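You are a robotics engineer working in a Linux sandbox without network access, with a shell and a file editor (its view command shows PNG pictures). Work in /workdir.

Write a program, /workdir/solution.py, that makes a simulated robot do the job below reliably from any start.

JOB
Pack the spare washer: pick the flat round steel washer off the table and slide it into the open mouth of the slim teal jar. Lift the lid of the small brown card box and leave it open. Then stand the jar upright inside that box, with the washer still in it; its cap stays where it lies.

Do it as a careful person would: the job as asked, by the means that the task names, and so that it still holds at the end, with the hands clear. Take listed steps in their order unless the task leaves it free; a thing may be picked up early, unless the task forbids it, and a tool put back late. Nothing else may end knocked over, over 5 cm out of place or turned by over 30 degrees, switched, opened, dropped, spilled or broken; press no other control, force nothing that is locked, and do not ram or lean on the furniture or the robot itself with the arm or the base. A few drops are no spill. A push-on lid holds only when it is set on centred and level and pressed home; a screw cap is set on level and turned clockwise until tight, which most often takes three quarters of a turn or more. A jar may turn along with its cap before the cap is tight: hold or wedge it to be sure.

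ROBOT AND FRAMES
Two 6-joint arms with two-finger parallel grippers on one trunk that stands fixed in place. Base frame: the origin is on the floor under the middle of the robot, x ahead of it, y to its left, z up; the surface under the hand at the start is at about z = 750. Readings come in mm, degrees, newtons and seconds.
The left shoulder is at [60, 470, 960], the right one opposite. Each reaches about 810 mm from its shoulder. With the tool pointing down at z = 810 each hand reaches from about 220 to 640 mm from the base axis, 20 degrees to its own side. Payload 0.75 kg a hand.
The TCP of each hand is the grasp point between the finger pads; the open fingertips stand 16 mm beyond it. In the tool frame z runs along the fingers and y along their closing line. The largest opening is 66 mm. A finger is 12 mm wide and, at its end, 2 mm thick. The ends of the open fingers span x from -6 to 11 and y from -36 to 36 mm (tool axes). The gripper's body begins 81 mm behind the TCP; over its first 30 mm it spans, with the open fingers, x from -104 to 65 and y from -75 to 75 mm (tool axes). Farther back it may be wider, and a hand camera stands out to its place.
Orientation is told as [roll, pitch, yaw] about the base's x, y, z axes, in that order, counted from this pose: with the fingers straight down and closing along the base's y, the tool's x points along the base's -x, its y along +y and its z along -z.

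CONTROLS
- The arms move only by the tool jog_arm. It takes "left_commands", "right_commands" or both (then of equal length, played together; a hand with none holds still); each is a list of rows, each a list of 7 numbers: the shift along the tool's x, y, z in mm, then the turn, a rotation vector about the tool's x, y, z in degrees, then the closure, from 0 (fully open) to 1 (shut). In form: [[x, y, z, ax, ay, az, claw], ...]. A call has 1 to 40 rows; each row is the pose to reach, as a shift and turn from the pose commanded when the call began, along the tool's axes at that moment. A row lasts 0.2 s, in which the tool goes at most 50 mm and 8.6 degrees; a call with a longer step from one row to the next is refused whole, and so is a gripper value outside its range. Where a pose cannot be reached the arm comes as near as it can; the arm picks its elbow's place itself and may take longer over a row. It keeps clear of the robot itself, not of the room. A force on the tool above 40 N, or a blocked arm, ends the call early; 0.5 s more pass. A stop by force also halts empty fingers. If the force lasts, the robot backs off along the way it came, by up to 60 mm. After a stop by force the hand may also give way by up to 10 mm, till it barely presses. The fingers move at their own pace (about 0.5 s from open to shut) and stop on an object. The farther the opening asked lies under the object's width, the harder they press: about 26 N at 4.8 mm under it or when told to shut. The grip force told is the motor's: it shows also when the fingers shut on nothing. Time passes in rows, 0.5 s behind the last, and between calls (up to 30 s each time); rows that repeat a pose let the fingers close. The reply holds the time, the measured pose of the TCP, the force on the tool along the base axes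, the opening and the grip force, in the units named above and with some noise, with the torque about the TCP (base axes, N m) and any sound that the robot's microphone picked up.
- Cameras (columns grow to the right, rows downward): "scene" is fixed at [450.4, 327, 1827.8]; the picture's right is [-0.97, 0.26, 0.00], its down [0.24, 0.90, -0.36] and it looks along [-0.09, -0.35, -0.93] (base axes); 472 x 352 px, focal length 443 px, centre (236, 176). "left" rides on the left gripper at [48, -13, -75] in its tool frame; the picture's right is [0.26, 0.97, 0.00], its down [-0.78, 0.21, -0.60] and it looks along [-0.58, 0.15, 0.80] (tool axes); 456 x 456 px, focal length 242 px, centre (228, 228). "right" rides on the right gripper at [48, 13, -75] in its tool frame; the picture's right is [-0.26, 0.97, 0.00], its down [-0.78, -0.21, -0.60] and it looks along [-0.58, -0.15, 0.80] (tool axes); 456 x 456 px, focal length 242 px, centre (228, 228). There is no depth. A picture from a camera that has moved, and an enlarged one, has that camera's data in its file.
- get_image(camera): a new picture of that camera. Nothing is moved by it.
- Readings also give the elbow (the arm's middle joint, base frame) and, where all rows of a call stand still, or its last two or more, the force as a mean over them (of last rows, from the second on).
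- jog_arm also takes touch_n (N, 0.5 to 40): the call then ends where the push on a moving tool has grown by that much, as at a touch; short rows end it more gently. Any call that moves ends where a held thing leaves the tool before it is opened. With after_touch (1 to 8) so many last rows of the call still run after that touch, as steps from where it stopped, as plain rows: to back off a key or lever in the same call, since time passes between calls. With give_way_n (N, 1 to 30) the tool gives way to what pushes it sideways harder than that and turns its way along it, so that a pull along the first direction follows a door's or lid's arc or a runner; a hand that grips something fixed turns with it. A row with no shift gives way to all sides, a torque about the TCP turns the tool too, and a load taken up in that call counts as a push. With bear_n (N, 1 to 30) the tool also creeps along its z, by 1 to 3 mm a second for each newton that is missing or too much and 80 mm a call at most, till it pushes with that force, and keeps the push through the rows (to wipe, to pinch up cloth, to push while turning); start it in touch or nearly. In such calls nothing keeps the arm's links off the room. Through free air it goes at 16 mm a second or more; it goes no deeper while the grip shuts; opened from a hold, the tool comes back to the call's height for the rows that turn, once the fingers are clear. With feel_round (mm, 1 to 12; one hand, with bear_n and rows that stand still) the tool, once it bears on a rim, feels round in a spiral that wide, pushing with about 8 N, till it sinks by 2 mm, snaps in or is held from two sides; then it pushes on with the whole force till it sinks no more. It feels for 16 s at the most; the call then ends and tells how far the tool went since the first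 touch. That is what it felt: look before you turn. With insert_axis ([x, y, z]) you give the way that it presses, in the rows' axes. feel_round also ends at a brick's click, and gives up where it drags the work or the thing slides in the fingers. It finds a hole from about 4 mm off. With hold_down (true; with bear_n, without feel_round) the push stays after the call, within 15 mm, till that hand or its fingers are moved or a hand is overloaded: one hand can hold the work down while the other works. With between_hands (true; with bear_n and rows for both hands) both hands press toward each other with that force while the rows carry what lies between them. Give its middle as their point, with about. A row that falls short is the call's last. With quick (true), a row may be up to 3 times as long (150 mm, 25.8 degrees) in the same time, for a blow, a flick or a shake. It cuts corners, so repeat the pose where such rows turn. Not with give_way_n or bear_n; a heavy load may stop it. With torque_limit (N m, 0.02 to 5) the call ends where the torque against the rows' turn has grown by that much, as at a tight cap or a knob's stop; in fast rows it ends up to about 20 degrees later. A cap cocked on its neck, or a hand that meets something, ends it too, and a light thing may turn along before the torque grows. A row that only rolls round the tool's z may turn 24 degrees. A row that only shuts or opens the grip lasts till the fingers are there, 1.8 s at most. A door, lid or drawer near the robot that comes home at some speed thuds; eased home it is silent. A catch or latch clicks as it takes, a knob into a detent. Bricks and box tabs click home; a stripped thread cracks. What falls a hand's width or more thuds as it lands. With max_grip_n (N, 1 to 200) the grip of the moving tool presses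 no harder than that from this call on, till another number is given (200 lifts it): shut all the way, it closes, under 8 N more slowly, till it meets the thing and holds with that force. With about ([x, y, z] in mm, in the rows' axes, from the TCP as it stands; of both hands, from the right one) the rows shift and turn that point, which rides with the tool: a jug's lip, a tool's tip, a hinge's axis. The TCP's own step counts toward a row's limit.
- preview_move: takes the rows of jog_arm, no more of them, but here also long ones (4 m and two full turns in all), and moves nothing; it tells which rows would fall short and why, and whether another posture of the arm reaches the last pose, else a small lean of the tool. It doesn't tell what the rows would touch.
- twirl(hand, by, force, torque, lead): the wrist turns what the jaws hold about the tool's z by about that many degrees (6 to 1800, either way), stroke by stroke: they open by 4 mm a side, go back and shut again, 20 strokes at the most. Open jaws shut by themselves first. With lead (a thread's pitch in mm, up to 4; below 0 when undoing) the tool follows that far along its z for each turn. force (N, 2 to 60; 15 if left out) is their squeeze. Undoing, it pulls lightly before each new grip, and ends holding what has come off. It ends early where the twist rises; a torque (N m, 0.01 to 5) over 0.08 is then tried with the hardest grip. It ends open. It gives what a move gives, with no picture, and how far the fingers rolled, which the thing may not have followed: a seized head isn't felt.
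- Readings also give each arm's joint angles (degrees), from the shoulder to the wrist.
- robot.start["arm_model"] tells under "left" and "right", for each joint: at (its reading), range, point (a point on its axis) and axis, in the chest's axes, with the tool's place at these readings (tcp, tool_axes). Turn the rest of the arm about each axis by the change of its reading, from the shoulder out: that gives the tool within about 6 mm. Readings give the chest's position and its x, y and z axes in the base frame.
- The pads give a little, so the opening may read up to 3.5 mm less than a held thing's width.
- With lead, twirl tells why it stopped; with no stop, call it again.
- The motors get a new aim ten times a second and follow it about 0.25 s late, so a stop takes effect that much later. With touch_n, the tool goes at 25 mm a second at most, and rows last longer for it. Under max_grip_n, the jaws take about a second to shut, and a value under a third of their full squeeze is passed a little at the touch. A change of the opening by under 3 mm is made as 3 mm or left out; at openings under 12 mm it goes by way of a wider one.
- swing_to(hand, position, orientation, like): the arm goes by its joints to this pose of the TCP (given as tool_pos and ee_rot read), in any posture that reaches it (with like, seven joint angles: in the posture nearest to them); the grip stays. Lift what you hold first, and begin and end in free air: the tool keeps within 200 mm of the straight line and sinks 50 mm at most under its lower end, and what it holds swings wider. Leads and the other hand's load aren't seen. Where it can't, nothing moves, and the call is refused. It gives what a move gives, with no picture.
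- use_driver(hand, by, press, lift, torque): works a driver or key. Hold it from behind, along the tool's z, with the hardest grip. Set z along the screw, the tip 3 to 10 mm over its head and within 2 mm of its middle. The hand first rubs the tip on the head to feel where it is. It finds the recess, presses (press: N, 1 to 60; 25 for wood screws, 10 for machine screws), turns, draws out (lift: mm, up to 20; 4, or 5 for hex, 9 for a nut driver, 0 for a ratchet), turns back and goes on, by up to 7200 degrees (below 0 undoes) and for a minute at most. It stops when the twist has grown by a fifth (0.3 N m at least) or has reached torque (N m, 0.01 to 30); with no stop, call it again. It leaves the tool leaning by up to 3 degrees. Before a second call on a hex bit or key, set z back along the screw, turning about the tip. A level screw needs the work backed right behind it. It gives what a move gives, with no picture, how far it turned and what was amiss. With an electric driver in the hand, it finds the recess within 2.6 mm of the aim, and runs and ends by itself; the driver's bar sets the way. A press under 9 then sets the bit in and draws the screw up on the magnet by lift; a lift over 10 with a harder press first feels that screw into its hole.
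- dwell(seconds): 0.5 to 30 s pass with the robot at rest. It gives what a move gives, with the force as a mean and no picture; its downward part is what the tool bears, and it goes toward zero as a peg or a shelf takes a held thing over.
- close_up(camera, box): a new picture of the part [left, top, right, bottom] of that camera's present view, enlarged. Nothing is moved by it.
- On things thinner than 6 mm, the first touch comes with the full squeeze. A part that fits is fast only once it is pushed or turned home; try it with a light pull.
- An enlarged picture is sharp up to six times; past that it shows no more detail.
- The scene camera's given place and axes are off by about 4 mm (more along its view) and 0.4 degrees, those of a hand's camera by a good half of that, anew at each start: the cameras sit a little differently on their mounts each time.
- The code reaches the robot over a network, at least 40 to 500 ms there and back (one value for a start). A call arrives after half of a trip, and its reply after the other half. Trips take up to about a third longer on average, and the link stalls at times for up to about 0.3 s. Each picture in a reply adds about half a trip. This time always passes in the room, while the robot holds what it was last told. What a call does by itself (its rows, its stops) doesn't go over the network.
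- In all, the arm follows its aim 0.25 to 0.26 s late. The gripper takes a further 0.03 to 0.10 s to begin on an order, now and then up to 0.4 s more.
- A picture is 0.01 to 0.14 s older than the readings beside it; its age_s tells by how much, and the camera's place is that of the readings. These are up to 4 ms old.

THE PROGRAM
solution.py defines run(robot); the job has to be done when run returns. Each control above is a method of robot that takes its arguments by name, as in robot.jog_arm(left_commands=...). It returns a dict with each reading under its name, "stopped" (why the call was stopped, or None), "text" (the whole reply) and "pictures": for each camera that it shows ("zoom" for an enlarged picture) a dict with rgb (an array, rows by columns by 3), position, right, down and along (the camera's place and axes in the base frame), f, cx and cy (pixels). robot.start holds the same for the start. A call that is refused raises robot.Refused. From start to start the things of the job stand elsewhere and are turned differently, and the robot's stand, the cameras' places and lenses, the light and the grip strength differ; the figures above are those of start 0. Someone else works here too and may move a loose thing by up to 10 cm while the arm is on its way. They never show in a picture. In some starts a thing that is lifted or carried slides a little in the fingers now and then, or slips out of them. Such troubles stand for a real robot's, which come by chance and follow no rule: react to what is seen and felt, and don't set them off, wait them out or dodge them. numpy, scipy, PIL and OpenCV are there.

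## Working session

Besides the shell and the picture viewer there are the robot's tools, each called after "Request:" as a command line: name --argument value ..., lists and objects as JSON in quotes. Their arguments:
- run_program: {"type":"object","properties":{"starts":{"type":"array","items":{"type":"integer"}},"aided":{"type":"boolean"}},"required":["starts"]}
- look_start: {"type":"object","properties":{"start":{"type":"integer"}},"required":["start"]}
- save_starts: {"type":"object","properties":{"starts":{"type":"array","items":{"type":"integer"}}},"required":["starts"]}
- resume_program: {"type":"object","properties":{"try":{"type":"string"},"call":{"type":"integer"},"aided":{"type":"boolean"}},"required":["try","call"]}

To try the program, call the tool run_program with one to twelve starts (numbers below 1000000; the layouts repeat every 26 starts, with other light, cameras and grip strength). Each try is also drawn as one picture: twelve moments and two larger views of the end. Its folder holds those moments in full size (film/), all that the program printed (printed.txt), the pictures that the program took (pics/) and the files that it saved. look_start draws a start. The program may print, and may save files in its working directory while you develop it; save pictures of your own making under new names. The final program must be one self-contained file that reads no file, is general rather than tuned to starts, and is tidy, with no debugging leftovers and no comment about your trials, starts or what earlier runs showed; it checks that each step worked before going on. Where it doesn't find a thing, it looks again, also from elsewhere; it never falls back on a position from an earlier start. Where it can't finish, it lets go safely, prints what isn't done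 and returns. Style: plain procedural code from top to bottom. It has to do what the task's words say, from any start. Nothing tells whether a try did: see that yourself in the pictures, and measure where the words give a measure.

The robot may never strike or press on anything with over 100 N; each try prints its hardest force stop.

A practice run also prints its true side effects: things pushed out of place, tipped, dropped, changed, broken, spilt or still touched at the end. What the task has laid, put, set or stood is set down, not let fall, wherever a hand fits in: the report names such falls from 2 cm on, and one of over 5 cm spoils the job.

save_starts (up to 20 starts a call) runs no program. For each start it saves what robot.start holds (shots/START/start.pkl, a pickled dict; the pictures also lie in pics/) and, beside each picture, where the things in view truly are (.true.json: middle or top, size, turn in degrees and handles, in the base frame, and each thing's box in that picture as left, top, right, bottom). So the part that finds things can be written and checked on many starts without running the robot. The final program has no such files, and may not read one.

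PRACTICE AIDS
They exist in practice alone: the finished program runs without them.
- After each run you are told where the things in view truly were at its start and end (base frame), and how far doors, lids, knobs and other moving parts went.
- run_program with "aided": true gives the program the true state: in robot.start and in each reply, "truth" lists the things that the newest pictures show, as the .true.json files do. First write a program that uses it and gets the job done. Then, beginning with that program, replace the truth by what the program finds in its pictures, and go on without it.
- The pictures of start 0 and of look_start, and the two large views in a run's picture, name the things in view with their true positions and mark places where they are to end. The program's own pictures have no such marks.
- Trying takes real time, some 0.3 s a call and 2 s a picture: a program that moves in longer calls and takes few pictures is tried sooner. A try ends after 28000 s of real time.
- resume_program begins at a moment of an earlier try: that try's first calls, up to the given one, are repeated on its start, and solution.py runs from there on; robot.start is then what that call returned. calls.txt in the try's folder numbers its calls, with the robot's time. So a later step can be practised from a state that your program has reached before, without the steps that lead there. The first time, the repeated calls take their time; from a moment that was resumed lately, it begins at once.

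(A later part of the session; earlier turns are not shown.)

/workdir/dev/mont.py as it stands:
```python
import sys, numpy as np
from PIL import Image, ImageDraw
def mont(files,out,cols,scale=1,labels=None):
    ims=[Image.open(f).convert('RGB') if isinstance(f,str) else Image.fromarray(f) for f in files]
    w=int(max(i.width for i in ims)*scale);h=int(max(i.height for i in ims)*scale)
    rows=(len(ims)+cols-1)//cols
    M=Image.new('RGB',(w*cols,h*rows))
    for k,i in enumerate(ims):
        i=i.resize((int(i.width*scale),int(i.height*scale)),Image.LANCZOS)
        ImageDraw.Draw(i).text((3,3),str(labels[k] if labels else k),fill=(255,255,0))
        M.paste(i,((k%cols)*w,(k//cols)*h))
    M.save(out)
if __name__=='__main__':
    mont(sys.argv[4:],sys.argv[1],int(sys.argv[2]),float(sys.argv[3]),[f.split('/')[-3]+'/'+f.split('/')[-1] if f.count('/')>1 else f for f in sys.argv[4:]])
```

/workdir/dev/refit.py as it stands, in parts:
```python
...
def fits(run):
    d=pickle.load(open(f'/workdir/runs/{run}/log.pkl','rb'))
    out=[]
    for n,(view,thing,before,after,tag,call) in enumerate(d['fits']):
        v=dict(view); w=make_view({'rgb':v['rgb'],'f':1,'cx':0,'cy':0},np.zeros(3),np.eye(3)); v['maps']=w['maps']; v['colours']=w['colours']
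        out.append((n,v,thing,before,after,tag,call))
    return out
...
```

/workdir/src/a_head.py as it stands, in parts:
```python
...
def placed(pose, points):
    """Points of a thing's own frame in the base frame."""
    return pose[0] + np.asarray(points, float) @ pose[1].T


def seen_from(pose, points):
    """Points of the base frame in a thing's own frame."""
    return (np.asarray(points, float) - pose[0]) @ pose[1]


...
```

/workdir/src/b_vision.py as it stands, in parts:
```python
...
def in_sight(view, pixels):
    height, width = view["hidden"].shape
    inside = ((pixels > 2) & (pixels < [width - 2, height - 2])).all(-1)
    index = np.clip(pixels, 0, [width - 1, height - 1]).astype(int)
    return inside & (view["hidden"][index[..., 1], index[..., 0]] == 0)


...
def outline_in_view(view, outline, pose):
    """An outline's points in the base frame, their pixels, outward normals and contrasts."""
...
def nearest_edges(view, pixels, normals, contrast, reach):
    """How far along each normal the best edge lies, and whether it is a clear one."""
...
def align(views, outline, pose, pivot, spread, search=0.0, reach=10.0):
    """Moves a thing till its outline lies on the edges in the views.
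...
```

```bash
cd /workdir && ls runs && ls runs/017_start10 runs/017_start10/film && cat dev/x5.py && cat runs/017_start10/printed.txt | tail -50 && cat dev/refit.py dev/t_prof.py dev/core.py
```

```text
003_start1
004_start1
004_start12
005_start16
005_start2
005_start3
006_start23
007_start23
007_start6
008_start10
009_start10
010_start6
011_start6
012_start10
012_start6
013_start3
013_start6
014_start3
014_start6
015_start10
015_start3
016_start10
017_start10
runs/017_start10:
calls.txt
film
film.png
log.pkl
pics
printed.txt
solution.py

runs/017_start10/film:
00_119s.png
01_125s.png
02_133s.png
03_140s.png
04_151s.png
05_160s.png
06_169s.png
07_180s.png
08_183s.png
09_200s.png
10_218s.png
11_219s.png
def run(robot):
    state = new_state(robot)
    h = 'left'
    state[h]['claw'] = 1.0
    def show(tag):
        robot.get_image(camera='right')
        print(tag, state['readings']['left_tool_pos'], state['readings']['left_contact_force'], true_foot())
    show('start')
    R = read_pose(state, h)[1]
    down = R.T @ -UP
    still = [[0, 0, 0, 0, 0, 0, 1]] * 10
    for f in (8, 15):
        state['readings'] = robot.jog_arm(left_commands=still, bear_n=f, insert_axis=list(down)); show('bear %d' % f)
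    rows = [[0, 0, 0, *(down * a), 1] for a in (3, 6, 9, 6, 3, 0, -3, -6, -9, -6, -3, 0) * 3]
    state['readings'] = robot.jog_arm(left_commands=rows, bear_n=12, insert_axis=list(down)); show('twist')
    state['readings'] = robot.jog_arm(left_commands=[[0, 0, 0, 0, 0, 0, 0]] * 6); show('open')
    state['readings'] = robot.jog_arm(left_commands=[[0, 0, -8 * k, 0, 0, 0, 0] for k in range(1, 10)]); show('back')
    state['readings'] = robot.dwell(seconds=10); show('wait')
start [571.1, 186.7, 967.1] [12.9, -6.7, 13.3] true centre [ -4.5   2.9 120. ] foot [-1.2  1.6 26. ] z [771.0, 969.0] tilt 2 lid 121.5
bear 8 [571.2, 186.6, 967.1] [10.6, -4.9, 13.7] true centre [ -4.5   2.9 120. ] foot [-1.2  1.6 26. ] z [771.0, 969.0] tilt 2 lid 121.6
bear 15 [573.2, 185.6, 966.3] [11.5, -7.0, 20.3] true centre [ -5.3   2.3 119. ] foot [-1.2  1.6 26. ] z [770.0, 969.0] tilt 3 lid 121.6
twist [574.8, 186.7, 961.7] [12.1, -7.1, 22.1] true centre [ -5.6   1.  117. ] foot [ 0.  0. 24.] z [767.0, 967.0] tilt 3 lid 121.8
open [569.6, 188.9, 936.8] [2.5, -1.4, 4.1] true centre [ -2.8   0.5 120. ] foot [-0.2 -1.4 26. ] z [771.0, 969.0] tilt 2 lid 121.8
back [533.3, 208.4, 974.9] [16.1, -8.7, -1.6] true centre [ -1.9  -2.5 119. ] foot [ 0.3 -2.2 26. ] z [771.0, 968.0] tilt 2 lid 121.8
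wait [533.1, 208.5, 974.7] [16.8, -8.3, -1.8] true centre [ -1.9  -2.5 119. ] foot [ 0.3 -2.2 26. ] z [771.0, 968.0] tilt 2 lid 121.8
from core import *
import time
def fits(run):
    d=pickle.load(open(f'/workdir/runs/{run}/log.pkl','rb'))
    out=[]
    for n,(view,thing,before,after,tag,call) in enumerate(d['fits']):
        v=dict(view); w=make_view({'rgb':v['rgb'],'f':1,'cx':0,'cy':0},np.zeros(3),np.eye(3)); v['maps']=w['maps']; v['colours']=w['colours']
        out.append((n,v,thing,before,after,tag,call))
    return out
if __name__=='__main__':
    ims=[]
    for run in sys.argv[2:]:
        for n,v,thing,before,after,tag,call in fits(run):
            if thing!=sys.argv[1] or tag=='inside': continue
            t=time.time()
            if 'scene' in tag: pose,share=align([v],OUTLINES[thing],before,before[0],[20,20,1.2,.4,.4,12],search=10,reach=8)
            else: pose,share=align([v],OUTLINES[thing],before,v['eye'],[8,8,8,2,2,2*(thing=='box')],search=20,reach=8)
            print(run,n,tag,round(share,2),pose[0]-after[0],turn_vector(pose[1]@after[1].T),round(time.time()-t,2))
            ims.append(draw(v,v['rgb'],[(OUTLINES[thing],pose,(255,0,0))]))
    mont(ims[:15],'/workdir/dev/m1.png',5)
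from refit import *
import core
def truth_at(log,call,name):
    for _,_,r in log[call::-1]:
        for t in r.get('truth') or []:
            if t['name']==name: return t
def true_jar_in_box(log,call):
    j,l,g,t=(truth_at(log,call,n) for n in('teal ribbed jar','bolt box lid','spares box','teal jar'))
    ax=unit(np.array(l['axis'])); box=on_table(g['top'],heading([-ax[1],ax[0]]))
    c,f=seen_from(box,j['centre']),seen_from(box,t['top']); a=unit(c-f)
    return f-4*a,a
if __name__=='__main__':
  Z=[];M=[];M2=[]
  for run in sys.argv[1:]:
    log=pickle.load(open(f'/workdir/runs/{run}/log.pkl','rb'))['log']
    for n,v,thing,before,after,tag,call in fits(run):
        if thing=='box' and tag=='watch': box,bs=align([v],box_outline,after,v['eye'],[5,5,5,3,3,3,3],0,5)
        if thing!='jar' or not tag=='watch': continue
        f,a=true_jar_in_box(log,call)
        guess=placed(box,f),box[1]@turn(np.degrees(np.cross(UP,a)))
        after,share=align([v],jar_outline,guess,placed(guess,[0,0,100]),[5,5,5,1.5,1.5,0],0,5)
        eye=seen_from(after,v['eye'])
        pts,px,nr,con=outline_in_view(v,jar_outline,after)
        k=con[:,2]>0
        loc=seen_from(after,pts); sc=v['f']/((pts-v['eye'])@v['axes'][2])
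        win=max(3.0,1.5*np.median(sc))
        off=np.arange(-win-1,win+1.01,.125)
        prof=sample(v['colours'],px[:,None]+nr[:,None]*off[:,None]); prof=prof/prof.mean(1,keepdims=True)@COLOURS_TO_MAPS
        d=prof[:,:-16]-prof[:,16:]; o=off[8:-8]
        m1=o[np.argmax(d[...,2],1)]/sc; m2=o[np.argmax(np.linalg.norm(d*[1,1,1],axis=-1),1)]/sc
        ok=k&in_sight(v,px)&(d[...,2].max(1)>.04)
        side=abs((loc[:,0]*eye[1]-loc[:,1]*eye[0])/np.hypot(*eye[:2]))>25
        print(run,n,round(bs,2),box[2],round(share,2),'eye',seen_from(box,v['eye']),'teal %.2f any %.2f'%(np.median(m1[ok&side]),np.median(m2[ok&side])),'err',seen_from(box,after[0])-f,(box[1].T@after[1][:,2]-a)[:2]*57)
        Z+=list(loc[ok&side,2]);M+=list(m1[ok&side]);M2+=list(m2[ok&side])
  Z,M,M2=map(np.array,(Z,M,M2))
  print(' '.join('%d:%.1f'%(z+1.5,np.median(M[(Z>=z)&(Z<z+3)])) for z in range(0,195,3)))
import glob, sys
exec(compile(''.join(open(f).read() for f in sorted(glob.glob('/workdir/src/[a-y]_*.py'))), 'core_all', 'exec'))
import pickle
DEBUG = []
np.set_printoptions(precision=1, suppress=True, linewidth=200)
from mont import mont
def draw(view, rgb, items):
    im = rgb.copy()
    for outline, pose, col in items:
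        pts, px, n, _ = outline_in_view(view, outline, pose)
        ok = in_sight(view, px)
        for p, k, o in zip(px, n, ok):
            if abs(p).max() < 3000: cv2.circle(im, (int(p[0]), int(p[1])), 1 if o else 0, col, -1)
    return im
def box_truth(T):
    l=T['bolt box lid']; ax=np.array(l['axis']); v=np.array([-ax[1],ax[0],0]); v/=np.linalg.norm(v)
    c0=np.array(l['pivot'])+36*v
    if 'bolt box' in T: c0=(c0+np.array(T['bolt box']['centre']))/2
    return (*on_table(c0, heading(v)), 0.0)
def note(*a): pass
```

View /workdir/runs/017_start10/film.png

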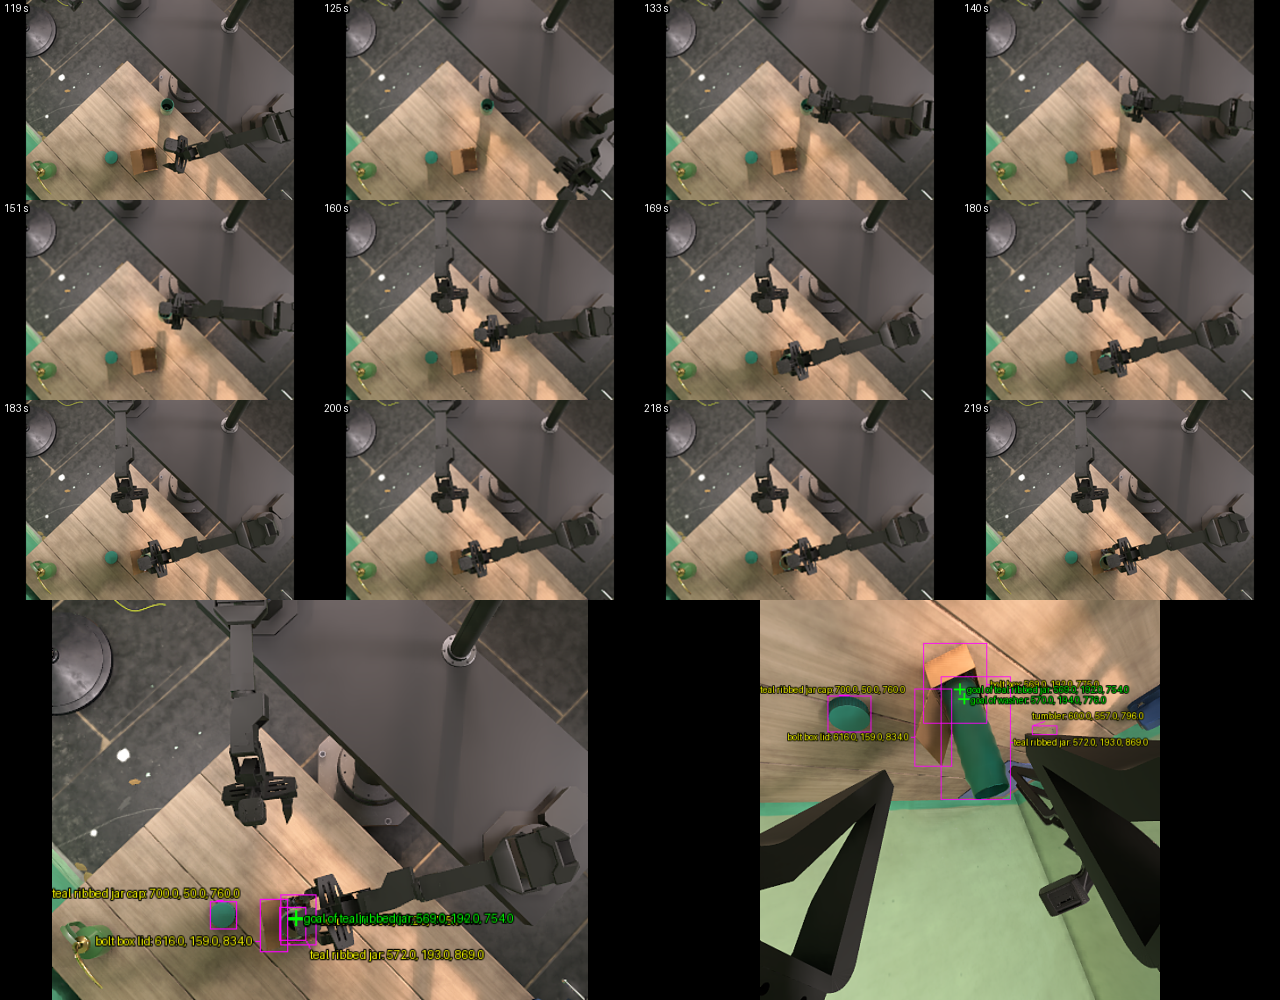

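```bash
cd /workdir && cat runs/015_start10/printed.txt | grep -v settle | tail -70; cat shots/10/pics/000_scene.true.json | head -c 5000
```

```text
 0 c6 search scene jar 0.98 [ 8.2  3.6 -0.1] [ 0.3 -0.  -0. ]
 1 c8 search scene box 0.87 [ 1.  15.   0.6] [0.4 0.5 4.9] 0.0
 2 c10 search scene washer 1.0 [-0.3 -0.1  0.1] [-0. -0.  0.]
reach right 0 0 0 1.0
 3 c12 fix right washer 0.97 [  4.  -12.   -0.9] [-1.5 -0.3  0. ]
 4 c14 fix right washer 1.0 [1.  1.7 1.1] [-0.1 -0.1 -0. ]
 5 c17 fix right washer 0.99 [ 1.4 -1.   1.2] [-0.   0.6  0. ]
 6 c19 fix right washer 0.99 [-0.9 -0.6 -1.6] [-0.  0. -0.]
washer miss [2.5 0.4 0.4]
 7 c21 fix right washer 1.0 [0.6 0.3 0. ] [0. 0. 0.]
 8 c23 fix right washer 1.0 [ 0.3 -0.1 -0. ] [ 0.  -0.1  0. ]
washer miss [-0.9 -0.1  0.3]
reach right 0 20 0 1.0
 9 c27 fix right jar 0.94 [ 3.4 -1.3 -1.2] [-0.1 -0.3 -0. ]
10 c29 fix right jar 0.85 [-0.6 -0.2 -0.6] [-0.1  0.1  0. ]
  call 31 heard: thud
11 c35 fix right jar 0.92 [-1.1  2.   0.1] [ 0.2 -0.1 -0. ]
12 c37 fix right jar 0.92 [-0.4 -0.3 -0.2] [-0.   0.1 -0. ]
13 c38 inside jar 0 [0. 0. 0.] [0. 0. 0.]
washer on floor 0.83535457 3.503551
14 c42 search scene jar 0.98 [8.2 3.6 0. ] [ 0.3 -0.  -0. ]
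15 c44 search scene box 0.87 [ 1.1 15.1  0.7] [  0.3   0.5 -15.1] 0.0
16 c46 front box 0.56 [ 1.4 -5.5 -1.9] [ 1.8  0.5 -3.5] -0.0
17 c46 front box 0.86 [ 1.3 -6.  -2.3] [ 1.9  0.5 -3.5] 0.0
label 0.21316832304000854 0.713257372379303
hook (np.float64(11.804682963075853), 'left', [0, 36, 0, 1]) 1.0
18 c48 fix left box 0.95 [ 0.9 -1.  -0.1] [-0.2 -1.5  0.2] 0.0
19 c50 fix left box 0.95 [-0.  -0.6  0.5] [-0.3  0.6 -0.1] 0.0
20 c53 fix left box 0.95 [ 0.7 -1.1  0.1] [ 0.1 -0.2  0. ] 0.0
21 c59 lid box 0.96 [ 1.2  1.5 -3.4] [0.2 0.9 0.4] 115.9
22 c63 search scene box 0.88 [12.1 18.8 -0. ] [ 0.4 -0.3  4.7] 121.5
23 c65 search scene jar 0.98 [12.2 -0.4 -0.1] [ 0.3 -0.  -0. ]
grip left 35 1.5
24 c67 fix left jar 0.77 [4.9 0.1 4. ] [-0.7 -1.   0. ]
25 c70 fix left jar 0.74 [-0.6 -0.3  0.5] [ 0.2 -0.1 -0. ]
26 c72 fix left jar 0.71 [-0.   0.1 -0.4] [-0.   0.1  0. ]
27 c75 fix left jar 0.67 [-0.1  0.3  0.1] [ 0.2 -0.1 -0. ]
jar opening 55.0
28 c80 watch box 0.93 [-6.5 -0.1 -2.8] [0.2 1.2 1. ] 119.6
29 c80 watch jar 0.58 [ 5.1  6.5 -5.7] [-0.2 -1.2  0. ]
   foot [ 78.9 101.9  23.7] tilt [0.9 0.3] true centre [ 75. 107. 129.] foot [ 73.9 108.6  35. ] z [780.0, 977.0] tilt 1 lid 121.4
30 c83 watch box 0.92 [ 1.6  2.5 -0.7] [-0.1 -0.3  0.2] 120.7
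31 c83 watch jar 0.58 [ 7.1 -3.   4.6] [-0.5 -0.7  0. ]
   foot [ 1.6 -2.  70.8] tilt [ 0.2 -0. ] true centre [ -0.1   3.6 172. ] foot [ 0.1  5.  78. ] z [824.0, 1020.0] tilt 1 lid 121.4
32 c87 watch box 0.85 [-0.4 -0.   0.2] [ 0.1  0.1 -0. ] 120.7
33 c87 watch jar 0.55 [-3.6 -4.3  3.7] [-1.   0.7  0. ]
   foot [ 1.   5.2 59.9] tilt [-0.2 -1. ] true centre [ -1.3   5.2 157. ] foot [-0.2  7.2 64. ] z [809.0, 1005.0] tilt 1 lid 121.4
34 c89 watch box 0.86 [ 0.7  0.2 -0.4] [-0.1 -0.2 -0. ] 120.9
35 c89 watch jar 0.57 [-3.   1.2 -0.4] [ 0.2  1.2 -0. ]
   foot [ 0.3  1.9 44.5] tilt [-0.5 -0.8] true centre [ -1.7   2.4 141. ] foot [-0.9  3.  48. ] z [793.0, 989.0] tilt 1 lid 121.4
36 c91 watch box 0.91 [ 0.2 -0.3  0. ] [-0.1 -0.1 -0.2] 120.8
37 c91 watch jar 0.52 [-7.2  4.7  0.1] [1.7 2.2 0. ]
   foot [-1.1  0.  22.3] tilt [-1.1  0.3] true centre [ -4.5   2.9 120. ] foot [-1.2  1.6 26. ] z [771.0, 969.0] tilt 2 lid 121.5
38 c93 watch box 0.92 [ 0.2  0.  -0.1] [-0.  -0.1 -0. ] 121.0
39 c93 watch jar 0.56 [-12.    5.2   1. ] [1.8 3.5 0. ]
   foot [-1.7 -1.6 21.6] tilt [-1.1  0.1] true centre [ -4.2   0.7 119. ] foot [-1.2  1.6 25. ] z [770.0, 968.0] tilt 2 lid 121.5
Trouble: the jar does not get to the floor of the box
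Trouble: the box is nowhere to be seen
Trouble: the box is nowhere to be seen
Trouble: the box is nowhere to be seen
Trouble: the box is nowhere to be seen
{"time_s": 0.0, "things": [{"name": "washer", "centre": [476.0, -170.0, 751.0], "size": [24.0, 24.0, 3.0], "yaw": 74.0, "tilt": 0, "foot_top_z": [750.0, 753.0], "box": [151, 167, 159, 174]}, {"name": "teal jar", "top": [327.0, 74.0, 754.0], "size": [44.0, 44.0], "yaw": 55.0}, {"name": "bolt box lid", "centre": [566.0, 194.0, 801.0], "handles": [[535.0, 216.0, 801.0]], "moves": "turns", "axis": [0.58, 0.82, 0.0], "pivot": [598.0, 171.0, 800.0], "now": -0.0, "shut_open": [0.0, 130.0], "box": [201, 258, 235, 303]}, {"name": "teal ribbed jar", "centre": [327.0, 74.0, 847.0], "size": [64.0, 64.0, 195.0], "yaw": 55.0, "tilt": 0, "foot_top_z": [750.0, 945.0], "box": [237, 173, 261, 203]}, {"name": "spares box", "top": [569.0, 192.0, 754.0], "size": [106.0, 66.0], "yaw": -125.0}]}
```

```bash
cd /workdir && ls runs/015_start10/pics | tail -40; python3 dev/mont.py dev/m1.png 3 1.3 runs/015_start10/fit_21.jpg runs/015_start10/fit_28.jpg runs/015_start10/fit_30.jpg runs/015_start10/fit_32.jpg runs/015_start10/fit_34.jpg runs/015_start10/fit_36.jpg
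```

```text
217_zoom.json
217_zoom.png
218_zoom.json
218_zoom.png
221_scene.json
221_scene.png
222_zoom.json
222_zoom.png
223_zoom.json
223_zoom.png
224_scene.json
224_scene.png
225_zoom.json
225_zoom.png
226_zoom.json
226_zoom.png
228_right.json
228_right.png
229_zoom.json
229_zoom.png
230_zoom.json
230_zoom.png
231_zoom.json
231_zoom.png
234_right.json
234_right.png
238_right.json
238_right.png
241_right.json
241_right.png
242_zoom.json
242_zoom.png
245_right.json
245_right.png
246_zoom.json
246_zoom.png
250_right.json
250_right.png
251_zoom.json
251_zoom.png
```

View /workdir/dev/m1.png

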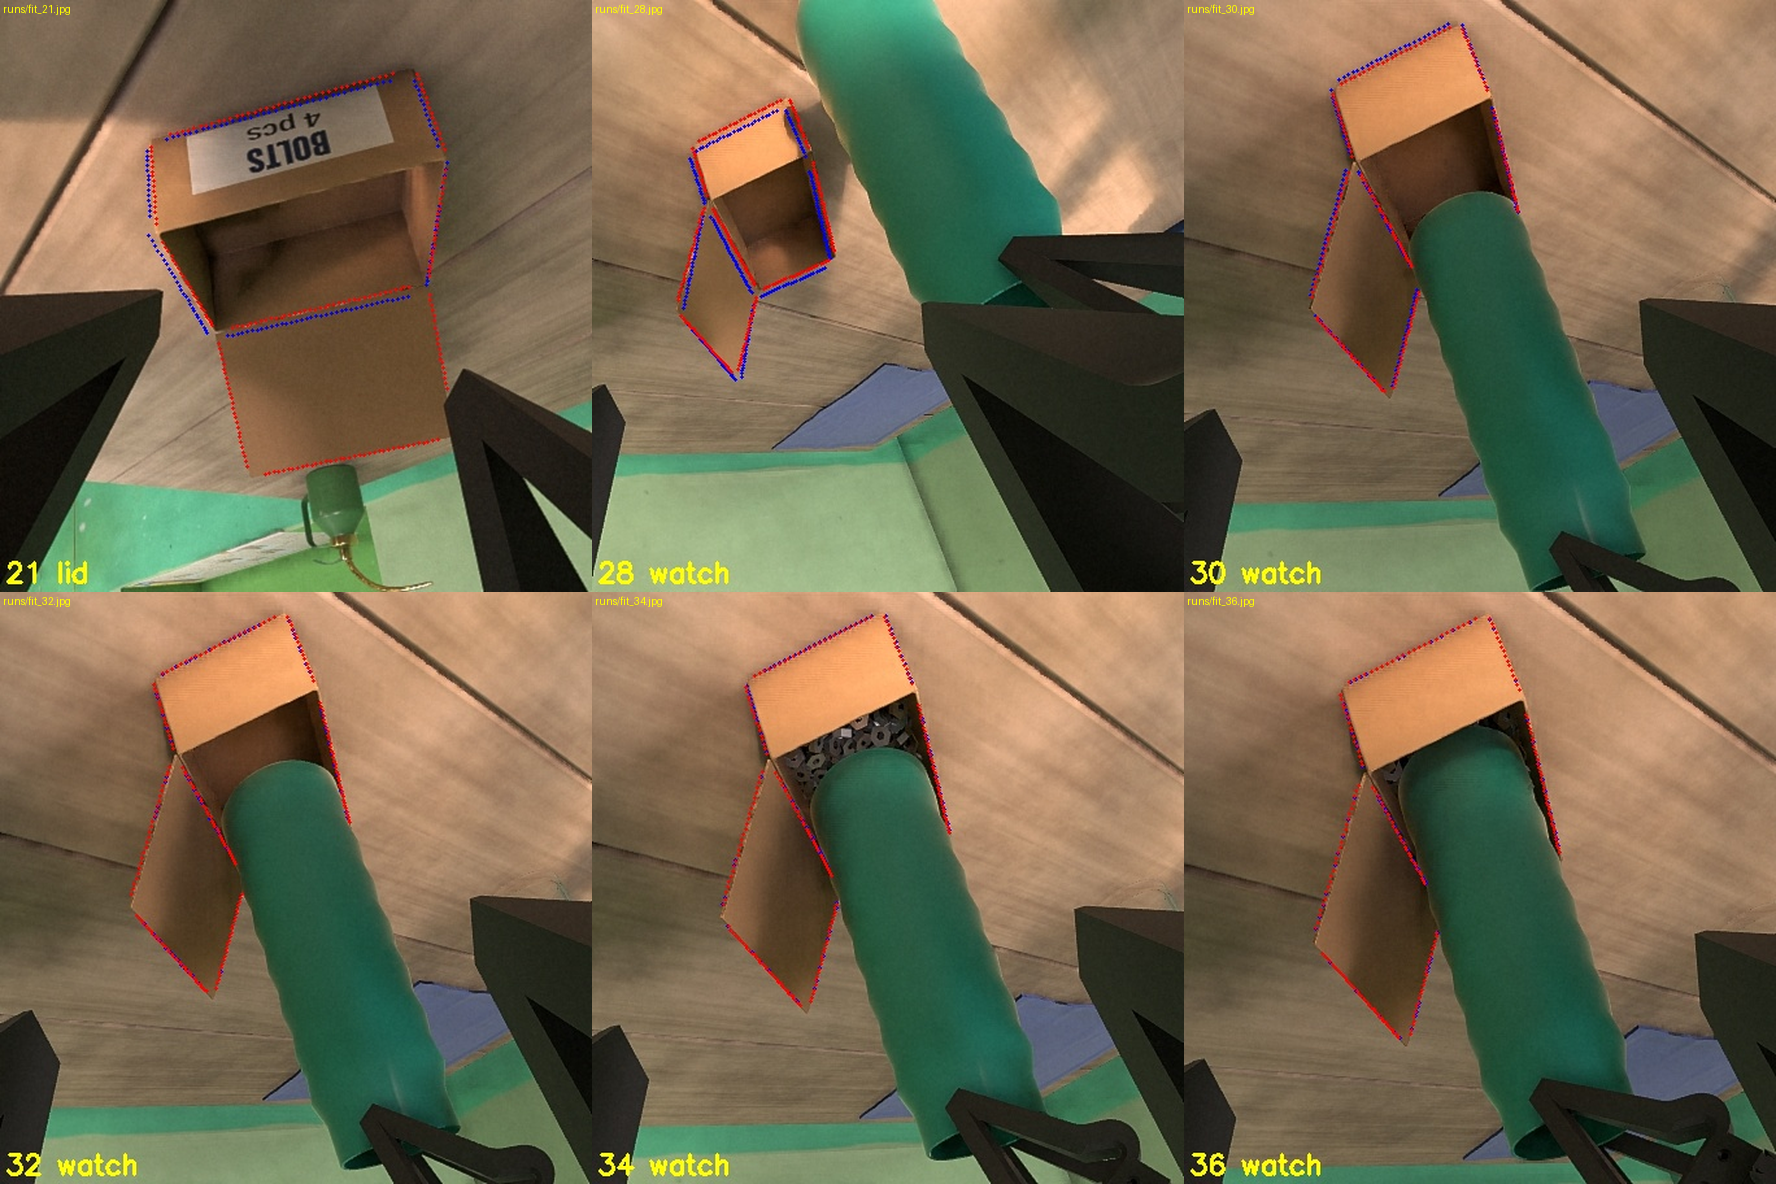

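```bash
cd /workdir && grep -v settle runs/015_start3/printed.txt | sed -n '/jar opening/,$p' | grep -v 'watch box'; ls runs/015_start3/fit_*.jpg | tail -32 | awk 'NR%2==1' | xargs python3 dev/mont.py dev/m1.png 4 1.0; cat runs/016_start10/printed.txt | tail -20; cat dev/x4.py
```

```text
jar opening 54.9
27 c78 watch jar 0.69 [-1.5 -1.7 -0.9] [-0.3 -2.2 -0. ]
   foot [136.8  34.8  27.9] tilt [ 1.8 -1.2] true centre [134.1  35.5 127. ] foot [134.1  35.5  33. ] z [779.0, 974.0] tilt 0 lid 118.5
29 c81 watch jar 0.85 [3.8 7.1 0.7] [0.9 0.3 0. ]
   foot [ 3.  -5.2 69.5] tilt [-0.2  1. ] true centre [  3.5   0.9 168. ] foot [ 7.6  0.4 74. ] z [818.0, 1017.0] tilt 2 lid 118.5
31 c86 watch jar 0.79 [ 0.5  0.3 -1.2] [ 0.2  0.6 -0. ]
   foot [-1.3 -0.2 56. ] tilt [-0.6  0.3] true centre [ -0.5   4.4 155. ] foot [ 4.3  5.9 62. ] z [806.0, 1004.0] tilt 2 lid 118.5
33 c92 watch jar 0.79 [-0.3 -0.1  0.4] [-0.   0.3  0. ]
   foot [ 1.7  0.3 57. ] tilt [-1.1  1. ] true centre [  2.    5.6 156. ] foot [ 6.5  6.2 62. ] z [807.0, 1005.0] tilt 3 lid 118.5
35 c97 watch jar 0.82 [ 0.3  0.2 -0.1] [-0.  0.  0.]
   foot [-0.5  0.2 58.1] tilt [-1.5  0.1] true centre [ -0.5   4.4 157. ] foot [ 4.3  5.9 64. ] z [808.0, 1006.0] tilt 3 lid 118.5
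37 c98 watch jar 0.84 [ 0.1  0.1 -0. ] [ 0.  0. -0.]
   foot [-0.6  0.2 58.1] tilt [-1.6  0.1] true centre [ -0.5   4.4 157. ] foot [ 4.3  5.9 64. ] z [808.0, 1006.0] tilt 3 lid 118.5
39 c99 watch jar 0.83 [-0.  -0.1  0.1] [-0.  0. -0.]
   foot [-0.6  0.2 58.2] tilt [-1.6  0.1] true centre [ -0.5   4.4 157. ] foot [ 4.3  5.9 64. ] z [808.0, 1006.0] tilt 3 lid 118.5
41 c100 watch jar 0.84 [ 0.3  0.4 -0.2] [ 0.1 -0.1 -0. ]
   foot [-1.  0. 58.] tilt [-1.5  0.2] true centre [ -0.5   4.4 157. ] foot [ 4.3  5.9 64. ] z [808.0, 1006.0] tilt 3 lid 118.5
43 c102 watch jar 0.75 [-1.5 -2.7 -0.2] [-0.4  0.4 -0. ]
   foot [ 0.4  3.3 48.2] tilt [-0.1 -0.5] true centre [  3.    5.3 147. ] foot [ 4.   8.1 53. ] z [798.0, 996.0] tilt 2 lid 118.5
45 c109 watch jar 0.84 [ 0.7  1.5 -0. ] [-0.  0. -0.]
   foot [-1.7  1.4 57.1] tilt [-0.2 -0.1] true centre [  0.8   5.  156. ] foot [ 3.7  7.2 63. ] z [808.0, 1005.0] tilt 2 lid 118.5
47 c113 watch jar 0.78 [ 0.5  0.6 -0.1] [-0.  -0.1  0. ]
   foot [-0.1 -0.6 56.5] tilt [-0.6  0.1] true centre [  2.3   3.4 156. ] foot [ 5.2  5.6 62. ] z [807.0, 1004.0] tilt 2 lid 118.5
49 c115 watch jar 0.72 [-0.7 -1.6 -0.5] [-0.2  0.2 -0. ]
   foot [-2.8  2.6 45.2] tilt [ 0.3 -0.6] true centre [  0.8   5.  145. ] foot [ 1.8  7.9 51. ] z [796.0, 993.0] tilt 2 lid 118.6
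51 c117 watch jar 0.82 [ 1.8 -0.8 -0. ] [-0.1 -0.3 -0. ]
   foot [-4.7  4.  20.1] tilt [ 1.1 -0.9] true centre [  1.4   6.9 120. ] foot [ 0.2  9.5 27. ] z [771.0, 969.0] tilt 2 lid 118.6
53 c119 watch jar 0.79 [-6.2  2.  -0.5] [0.8 1.8 0. ]
   foot [-7.2  3.2 18.5] tilt [ 1.1 -0. ] true centre [ -0.4   7.6 119. ] foot [ 0.2  9.5 26. ] z [770.0, 968.0] tilt 2 lid 118.6
Trouble: the jar does not get to the floor of the box
Trouble: the box is nowhere to be seen
Trouble: the box is nowhere to be seen
Trouble: the box is nowhere to be seen
Trouble: the box is nowhere to be seen
17 c41 fix left box 0.39 [0.6 1.9 0.1] [-0.1  0.2 -0.2] 119.7
probe -30 8 [  9.3 -30.3   9.6] [5.4, -2.6, 5.0]
18 c43 fix left box 0.37 [1.4 3.7 0.3] [-0.3  0.4 -0.4] 119.7
probe -30 0 [  8.9 -30.4   4.4] [22.2, -10.0, 12.2]
      settle left [-33.9 -49.8   0.3] -> [-1.3  0.5 -1.4] [ 0.2  0.4 -0.1]
19 c46 fix left box 0.73 [3.5 3.4 0.5] [-0.3 -0.3 -1.6] 120.0
20 c48 fix left box 0.52 [ 0.3 -0.4 -0.7] [ 0.4 -0.3 -1. ] 120.0
probe 30 55 [13.1 30.2 47. ] [11.6, -6.6, 4.7]
21 c50 fix left box 0.47 [-1.3  0.2 -1.4] [ 0.4  0.2 -1. ] 120.1
probe 30 45 [13.6 30.1 41.3] [-20.4, 11.2, 1.8]
22 c52 fix left box 0.53 [ 0.3 -0.2 -1.1] [ 0.6 -0.2 -0.9] 120.0
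probe 30 35 [ 7.2 29.6 37.1] [9.0, -5.2, 4.5]
23 c54 fix left box 0.4 [ 0.2 -0.7 -1.1] [ 1.2 -0.3 -0.6] 120.0
probe 30 25 [ 8.  30.3 26.9] [7.1, -3.6, 5.0]
24 c56 fix left box 0.33 [ 0.9 -1.8 -1.3] [ 0.9 -0.2 -0.3] 119.4
probe 30 15 [11.  28.9 14.2] [-15.2, 7.7, 4.0]
25 c58 fix left box 0.33 [-0.7 -5.7 -1.6] [ 0.  -0.4 -0.6] 120.0
probe 30 8 [12.4 30.8  6.7] [-23.8, 14.2, 4.7]
26 c60 fix left box 0.38 [-2.5 -2.  -0.5] [-1.  -0.4  0.9] 119.8
probe 30 0 [10.2 30.4  4.4] [-25.4, 14.0, 9.2]
def run(robot):
    state = new_state(robot)
    calibrate_camera(state, 'left')
    state['box'] = (*on_table([569, 192], 144), 121.0)
    find(state, 'box'); find(state, 'jar')
    h = 'left'
    rotation = hand_down(heading(state['box'][1][:, 0]) + 180, 0)
    def over(y, z): return tips_at(placed(state['box'], [10, y, z]), rotation)
    travel(state, h, joints_to_reach(state, h, over(0, 150)))
    fix_on(state, h, 'box', first=True)
    set_fingers(state, h, 10)
    for y in (0, -30, 30):
        settle(state, h, over(y, 70), 3); fix_on(state, h, 'box')
        for z in (55, 45, 35, 25, 15, 8, 0):
            glide(state, h, [over(y, z)], 20)
            try: fix_on(state, h, 'box')
            except Trouble: pass
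            print('probe', y, z, seen_from(state['box'], placed(hand_pose(state, h), [TIP_X, 0, TIP_Z])), state['readings']['left_contact_force'])
            if seen_from(state['box'], placed(hand_pose(state, h), [TIP_X, 0, TIP_Z]))[2] > z + 9: break
        glide(state, h, [over(y, 70)], 40)
```

View /workdir/dev/m1.png

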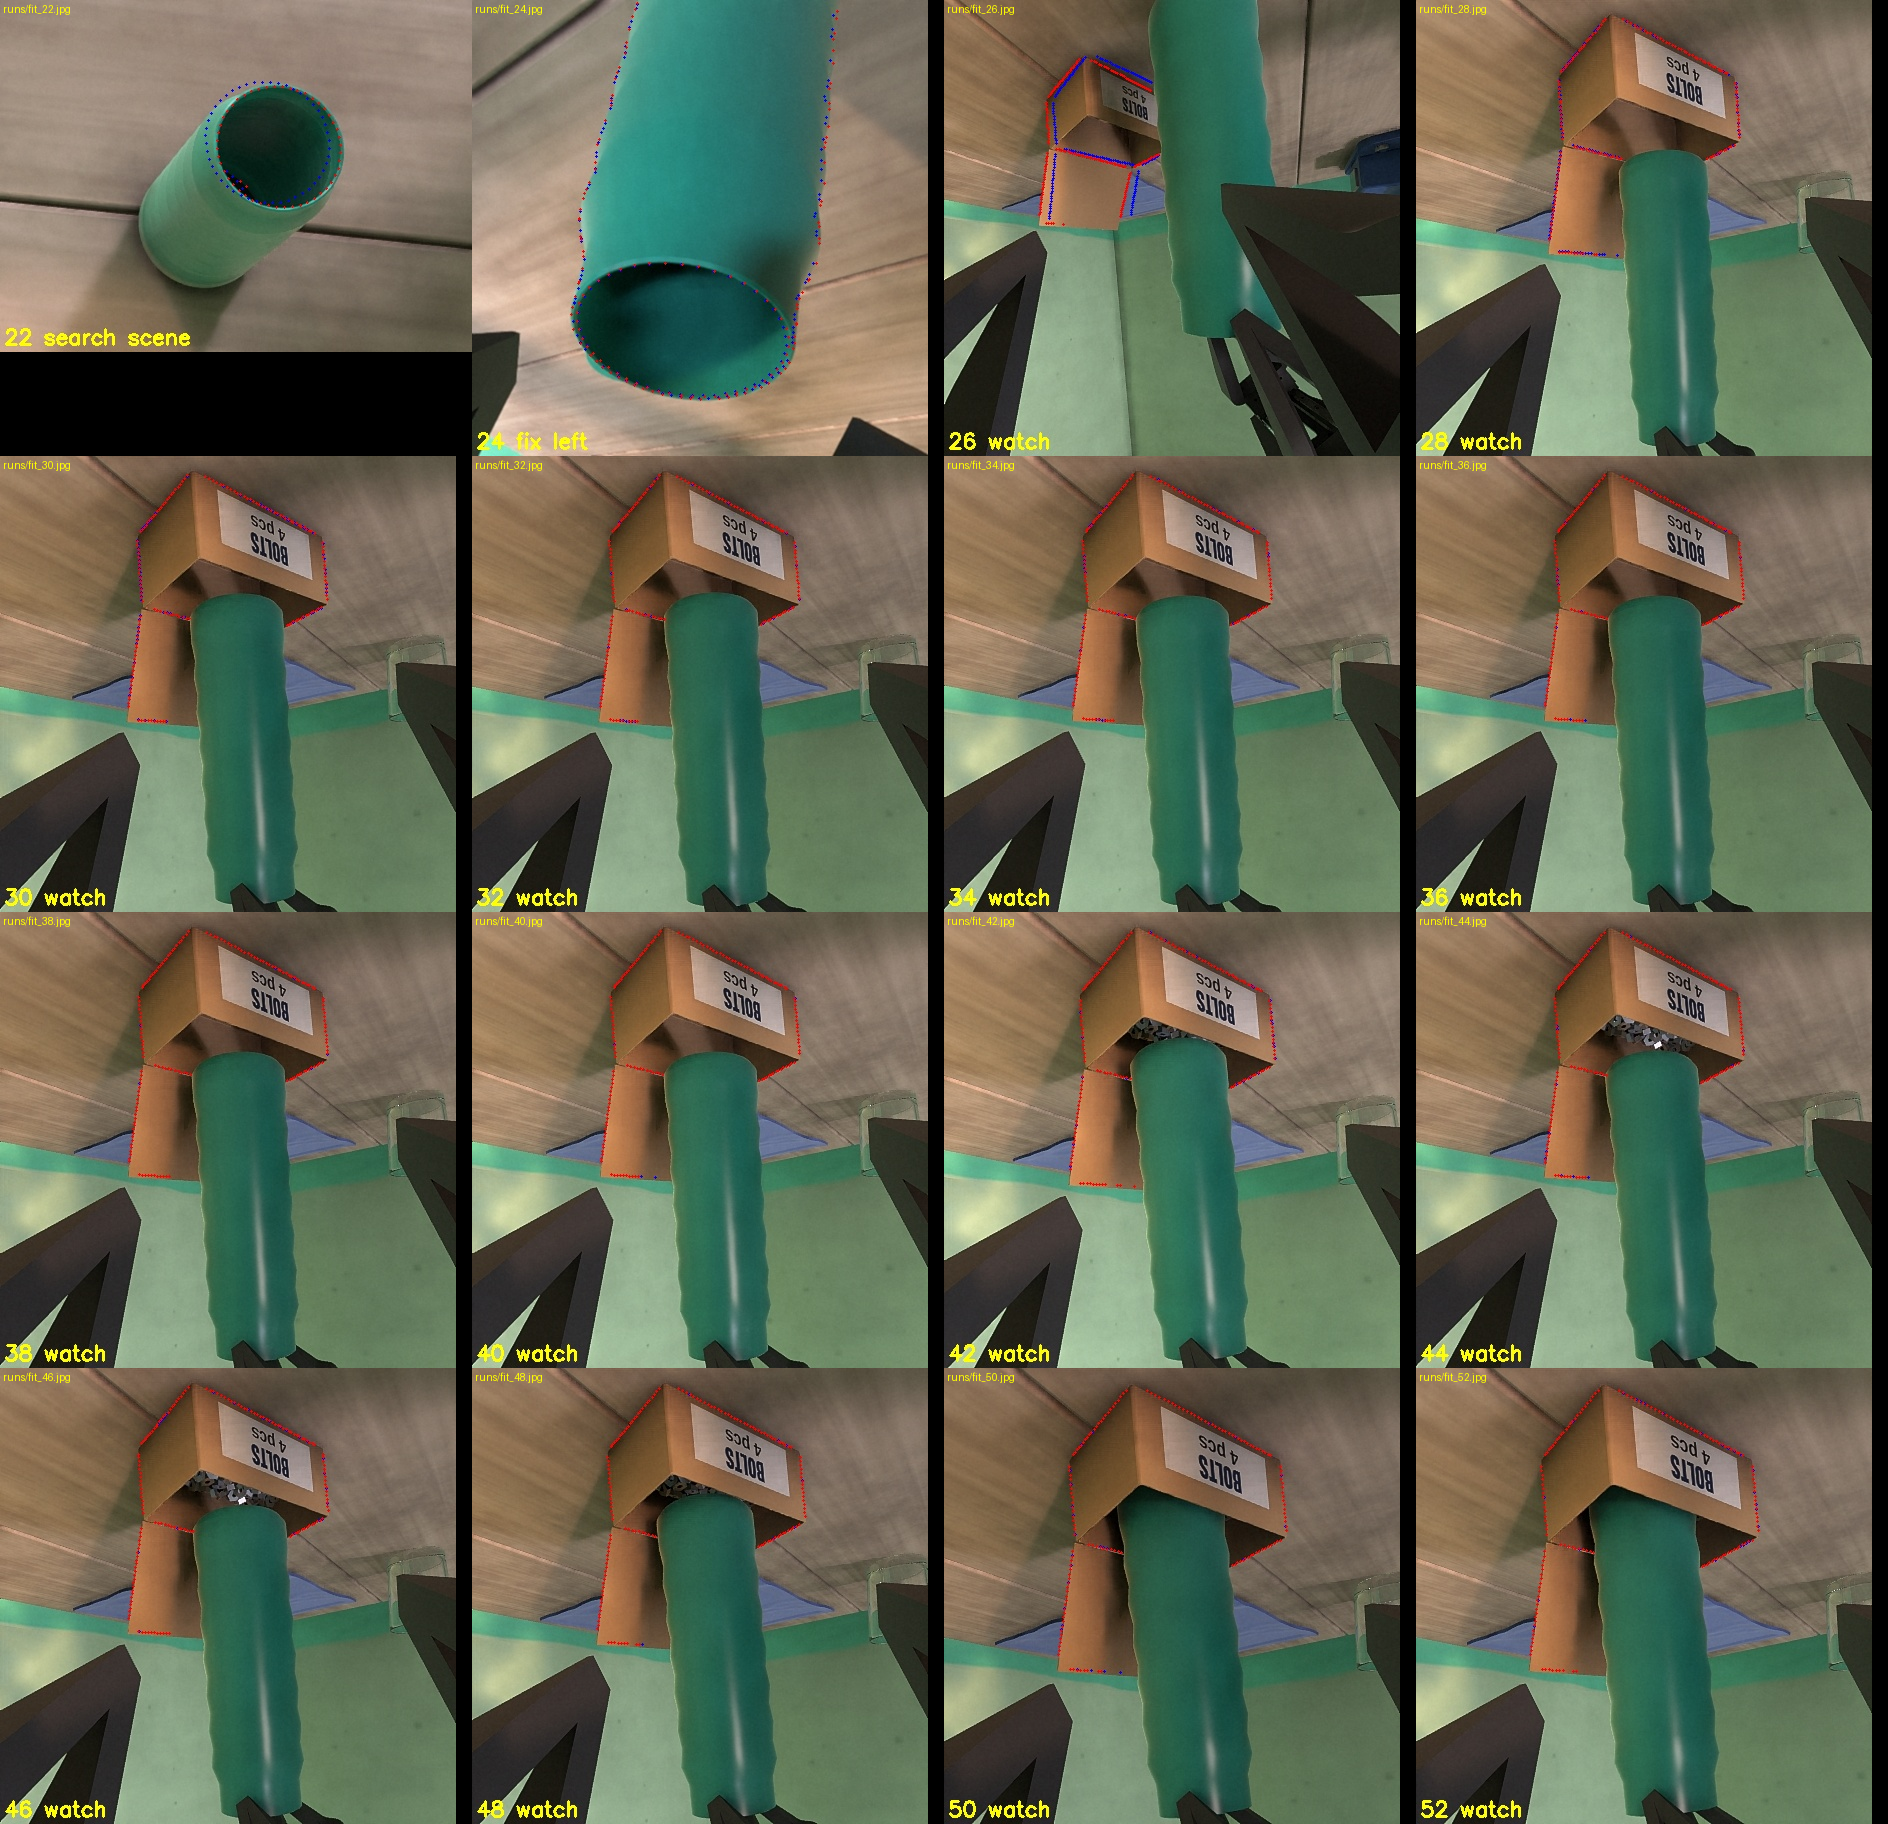

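```bash
cd /workdir/dev && cat > t_prof2.py <<'EOF'
from refit import *
from scipy.optimize import least_squares
import core
G=core.__dict__
views=[]
for run in ['015_start10','015_start3','014_start3','014_start6','013_start6']:
    try: F=fits(run)
    except Exception as e: print(run,e); continue
    for n,v,thing,before,after,tag,call in F:
        if thing=='jar' and tag!='inside' and 'scene' not in tag:
            pose,share=align([v],jar_outline,after,placed(after,[0,0,150]),[3,3,3,1,1,0],0,4)
            eye=seen_from(pose,v['eye'])
            pts,px,nr,con=outline_in_view(v,jar_outline,pose)
            sc=v['f']/((pts-v['eye'])@v['axes'][2])
            m,g=nearest_edges(v,px,nr,con,max(3,1.5*np.median(sc))); g&=in_sight(v,px)
            k=con[:,2]>0; s=in_sight(v,px)
            print(run,n,tag,'eye r %.0f z %.0f'%(np.hypot(*eye[:2]),eye[2]),'share %.2f'%share,'px/mm %.1f'%np.median(sc),'side n %d clear %.2f'%((k&s).sum(),g[k&s].mean()),'mouth n %d clear %.2f'%((~k&s).sum(),g[~k&s].mean() if (~k&s).any() else 0),'rms side %.2f mouth %.2f'%(np.sqrt(np.median((m/sc)[g&k]**2)),np.sqrt(np.median((m/sc)[g&~k]**2))))
EOF
python3 t_prof2.py 2>&1 | grep -v Warn | head -80
```

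```text
  return _methods._mean(a, axis=axis, dtype=dtype,
  ret = ret.dtype.type(ret / rcount)
015_start10 9 fix right eye r 70 z 323 share 0.86 px/mm 2.9 side n 64 clear 0.92 mouth n 48 clear 0.96 rms side 0.08 mouth 0.05
015_start10 10 fix right eye r 72 z 292 share 0.83 px/mm 4.0 side n 58 clear 1.00 mouth n 36 clear 0.97 rms side 0.11 mouth 0.10
015_start10 11 fix right eye r 4 z 342 share 0.91 px/mm 3.8 side n 66 clear 1.00 mouth n 96 clear 1.00 rms side 0.14 mouth 0.17
015_start10 12 fix right eye r 1 z 339 share 0.95 px/mm 6.0 side n 60 clear 1.00 mouth n 96 clear 1.00 rms side 0.05 mouth 0.19
015_start10 24 fix left eye r 137 z 329 share 0.74 px/mm 2.4 side n 85 clear 0.91 mouth n 48 clear 1.00 rms side 0.15 mouth 0.14
015_start10 25 fix left eye r 111 z 275 share 0.64 px/mm 3.7 side n 94 clear 0.86 mouth n 48 clear 1.00 rms side 0.11 mouth 0.71
015_start10 26 fix left eye r 112 z 275 share 0.61 px/mm 3.6 side n 93 clear 0.80 mouth n 48 clear 1.00 rms side 0.12 mouth 0.70
015_start10 27 fix left eye r 85 z 234 share 0.59 px/mm 4.0 side n 94 clear 0.88 mouth n 46 clear 1.00 rms side 0.15 mouth 0.44
015_start10 29 watch eye r 214 z 284 share 0.70 px/mm 1.7 side n 110 clear 0.89 mouth n 22 clear 0.23 rms side 0.12 mouth 0.18
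015_start10 31 watch eye r 308 z 239 share 0.67 px/mm 1.5 side n 156 clear 0.96 mouth n 48 clear 0.33 rms side 0.25 mouth 1.34
015_start10 33 watch eye r 305 z 245 share 0.72 px/mm 1.6 side n 160 clear 0.94 mouth n 48 clear 0.67 rms side 0.37 mouth 0.32
015_start10 35 watch eye r 308 z 265 share 0.67 px/mm 1.6 side n 158 clear 0.94 mouth n 48 clear 0.60 rms side 0.42 mouth 0.63
015_start10 37 watch eye r 305 z 292 share 0.65 px/mm 1.7 side n 151 clear 0.93 mouth n 48 clear 0.58 rms side 0.46 mouth 0.28
015_start10 39 watch eye r 309 z 289 share 0.69 px/mm 1.7 side n 155 clear 0.94 mouth n 48 clear 0.65 rms side 0.45 mouth 0.30
015_start3 7 fix right eye r 102 z 272 share 0.86 px/mm 3.2 side n 53 clear 0.92 mouth n 48 clear 1.00 rms side 0.05 mouth 0.05
015_start3 8 fix right eye r 103 z 241 share 0.67 px/mm 4.2 side n 68 clear 1.00 mouth n 40 clear 1.00 rms side 0.21 mouth 0.06
015_start3 9 fix right eye r 103 z 249 share 0.73 px/mm 4.2 side n 64 clear 1.00 mouth n 48 clear 1.00 rms side 0.14 mouth 0.12
015_start3 10 fix left eye r 7 z 337 share 0.94 px/mm 3.5 side n 64 clear 1.00 mouth n 96 clear 1.00 rms side 0.07 mouth 0.07
015_start3 11 fix left eye r 1 z 338 share 1.00 px/mm 5.4 side n 60 clear 1.00 mouth n 96 clear 1.00 rms side 0.04 mouth 0.15
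015_start3 23 fix left eye r 144 z 323 share 0.79 px/mm 2.3 side n 100 clear 1.00 mouth n 48 clear 0.96 rms side 0.13 mouth 0.13
015_start3 24 fix left eye r 112 z 275 share 0.60 px/mm 3.6 side n 94 clear 0.96 mouth n 48 clear 0.98 rms side 0.12 mouth 0.66
015_start3 25 fix left eye r 86 z 235 share 0.64 px/mm 4.1 side n 92 clear 1.00 mouth n 43 clear 1.00 rms side 0.15 mouth 0.24
015_start3 27 watch eye r 188 z 162 share 0.86 px/mm 1.8 side n 98 clear 0.95 mouth n 0 clear 0.00 rms side 0.26 mouth nan
015_start3 29 watch eye r 305 z 123 share 0.88 px/mm 1.4 side n 153 clear 0.93 mouth n 0 clear 0.00 rms side 0.15 mouth nan
015_start3 31 watch eye r 305 z 134 share 0.90 px/mm 1.4 side n 157 clear 0.92 mouth n 0 clear 0.00 rms side 0.12 mouth nan
015_start3 33 watch eye r 303 z 134 share 0.91 px/mm 1.4 side n 150 clear 0.93 mouth n 0 clear 0.00 rms side 0.16 mouth nan
015_start3 35 watch eye r 306 z 128 share 0.91 px/mm 1.4 side n 158 clear 0.93 mouth n 0 clear 0.00 rms side 0.15 mouth nan
015_start3 37 watch eye r 306 z 128 share 0.90 px/mm 1.4 side n 156 clear 0.92 mouth n 0 clear 0.00 rms side 0.13 mouth nan
015_start3 39 watch eye r 306 z 128 share 0.91 px/mm 1.4 side n 155 clear 0.93 mouth n 0 clear 0.00 rms side 0.12 mouth nan
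015_start3 41 watch eye r 306 z 128 share 0.90 px/mm 1.4 side n 150 clear 0.91 mouth n 0 clear 0.00 rms side 0.12 mouth nan
015_start3 43 watch eye r 302 z 145 share 0.87 px/mm 1.5 side n 156 clear 0.89 mouth n 0 clear 0.00 rms side 0.17 mouth nan
015_start3 45 watch eye r 303 z 136 share 0.90 px/mm 1.4 side n 157 clear 0.92 mouth n 0 clear 0.00 rms side 0.14 mouth nan
015_start3 47 watch eye r 303 z 135 share 0.91 px/mm 1.4 side n 153 clear 0.93 mouth n 0 clear 0.00 rms side 0.12 mouth nan
015_start3 49 watch eye r 303 z 150 share 0.88 px/mm 1.5 side n 152 clear 0.90 mouth n 0 clear 0.00 rms side 0.12 mouth nan
015_start3 51 watch eye r 302 z 178 share 0.97 px/mm 1.6 side n 109 clear 1.00 mouth n 0 clear 0.00 rms side 0.15 mouth nan
015_start3 53 watch eye r 303 z 181 share 0.97 px/mm 1.6 side n 112 clear 1.00 mouth n 0 clear 0.00 rms side 0.15 mouth nan
```

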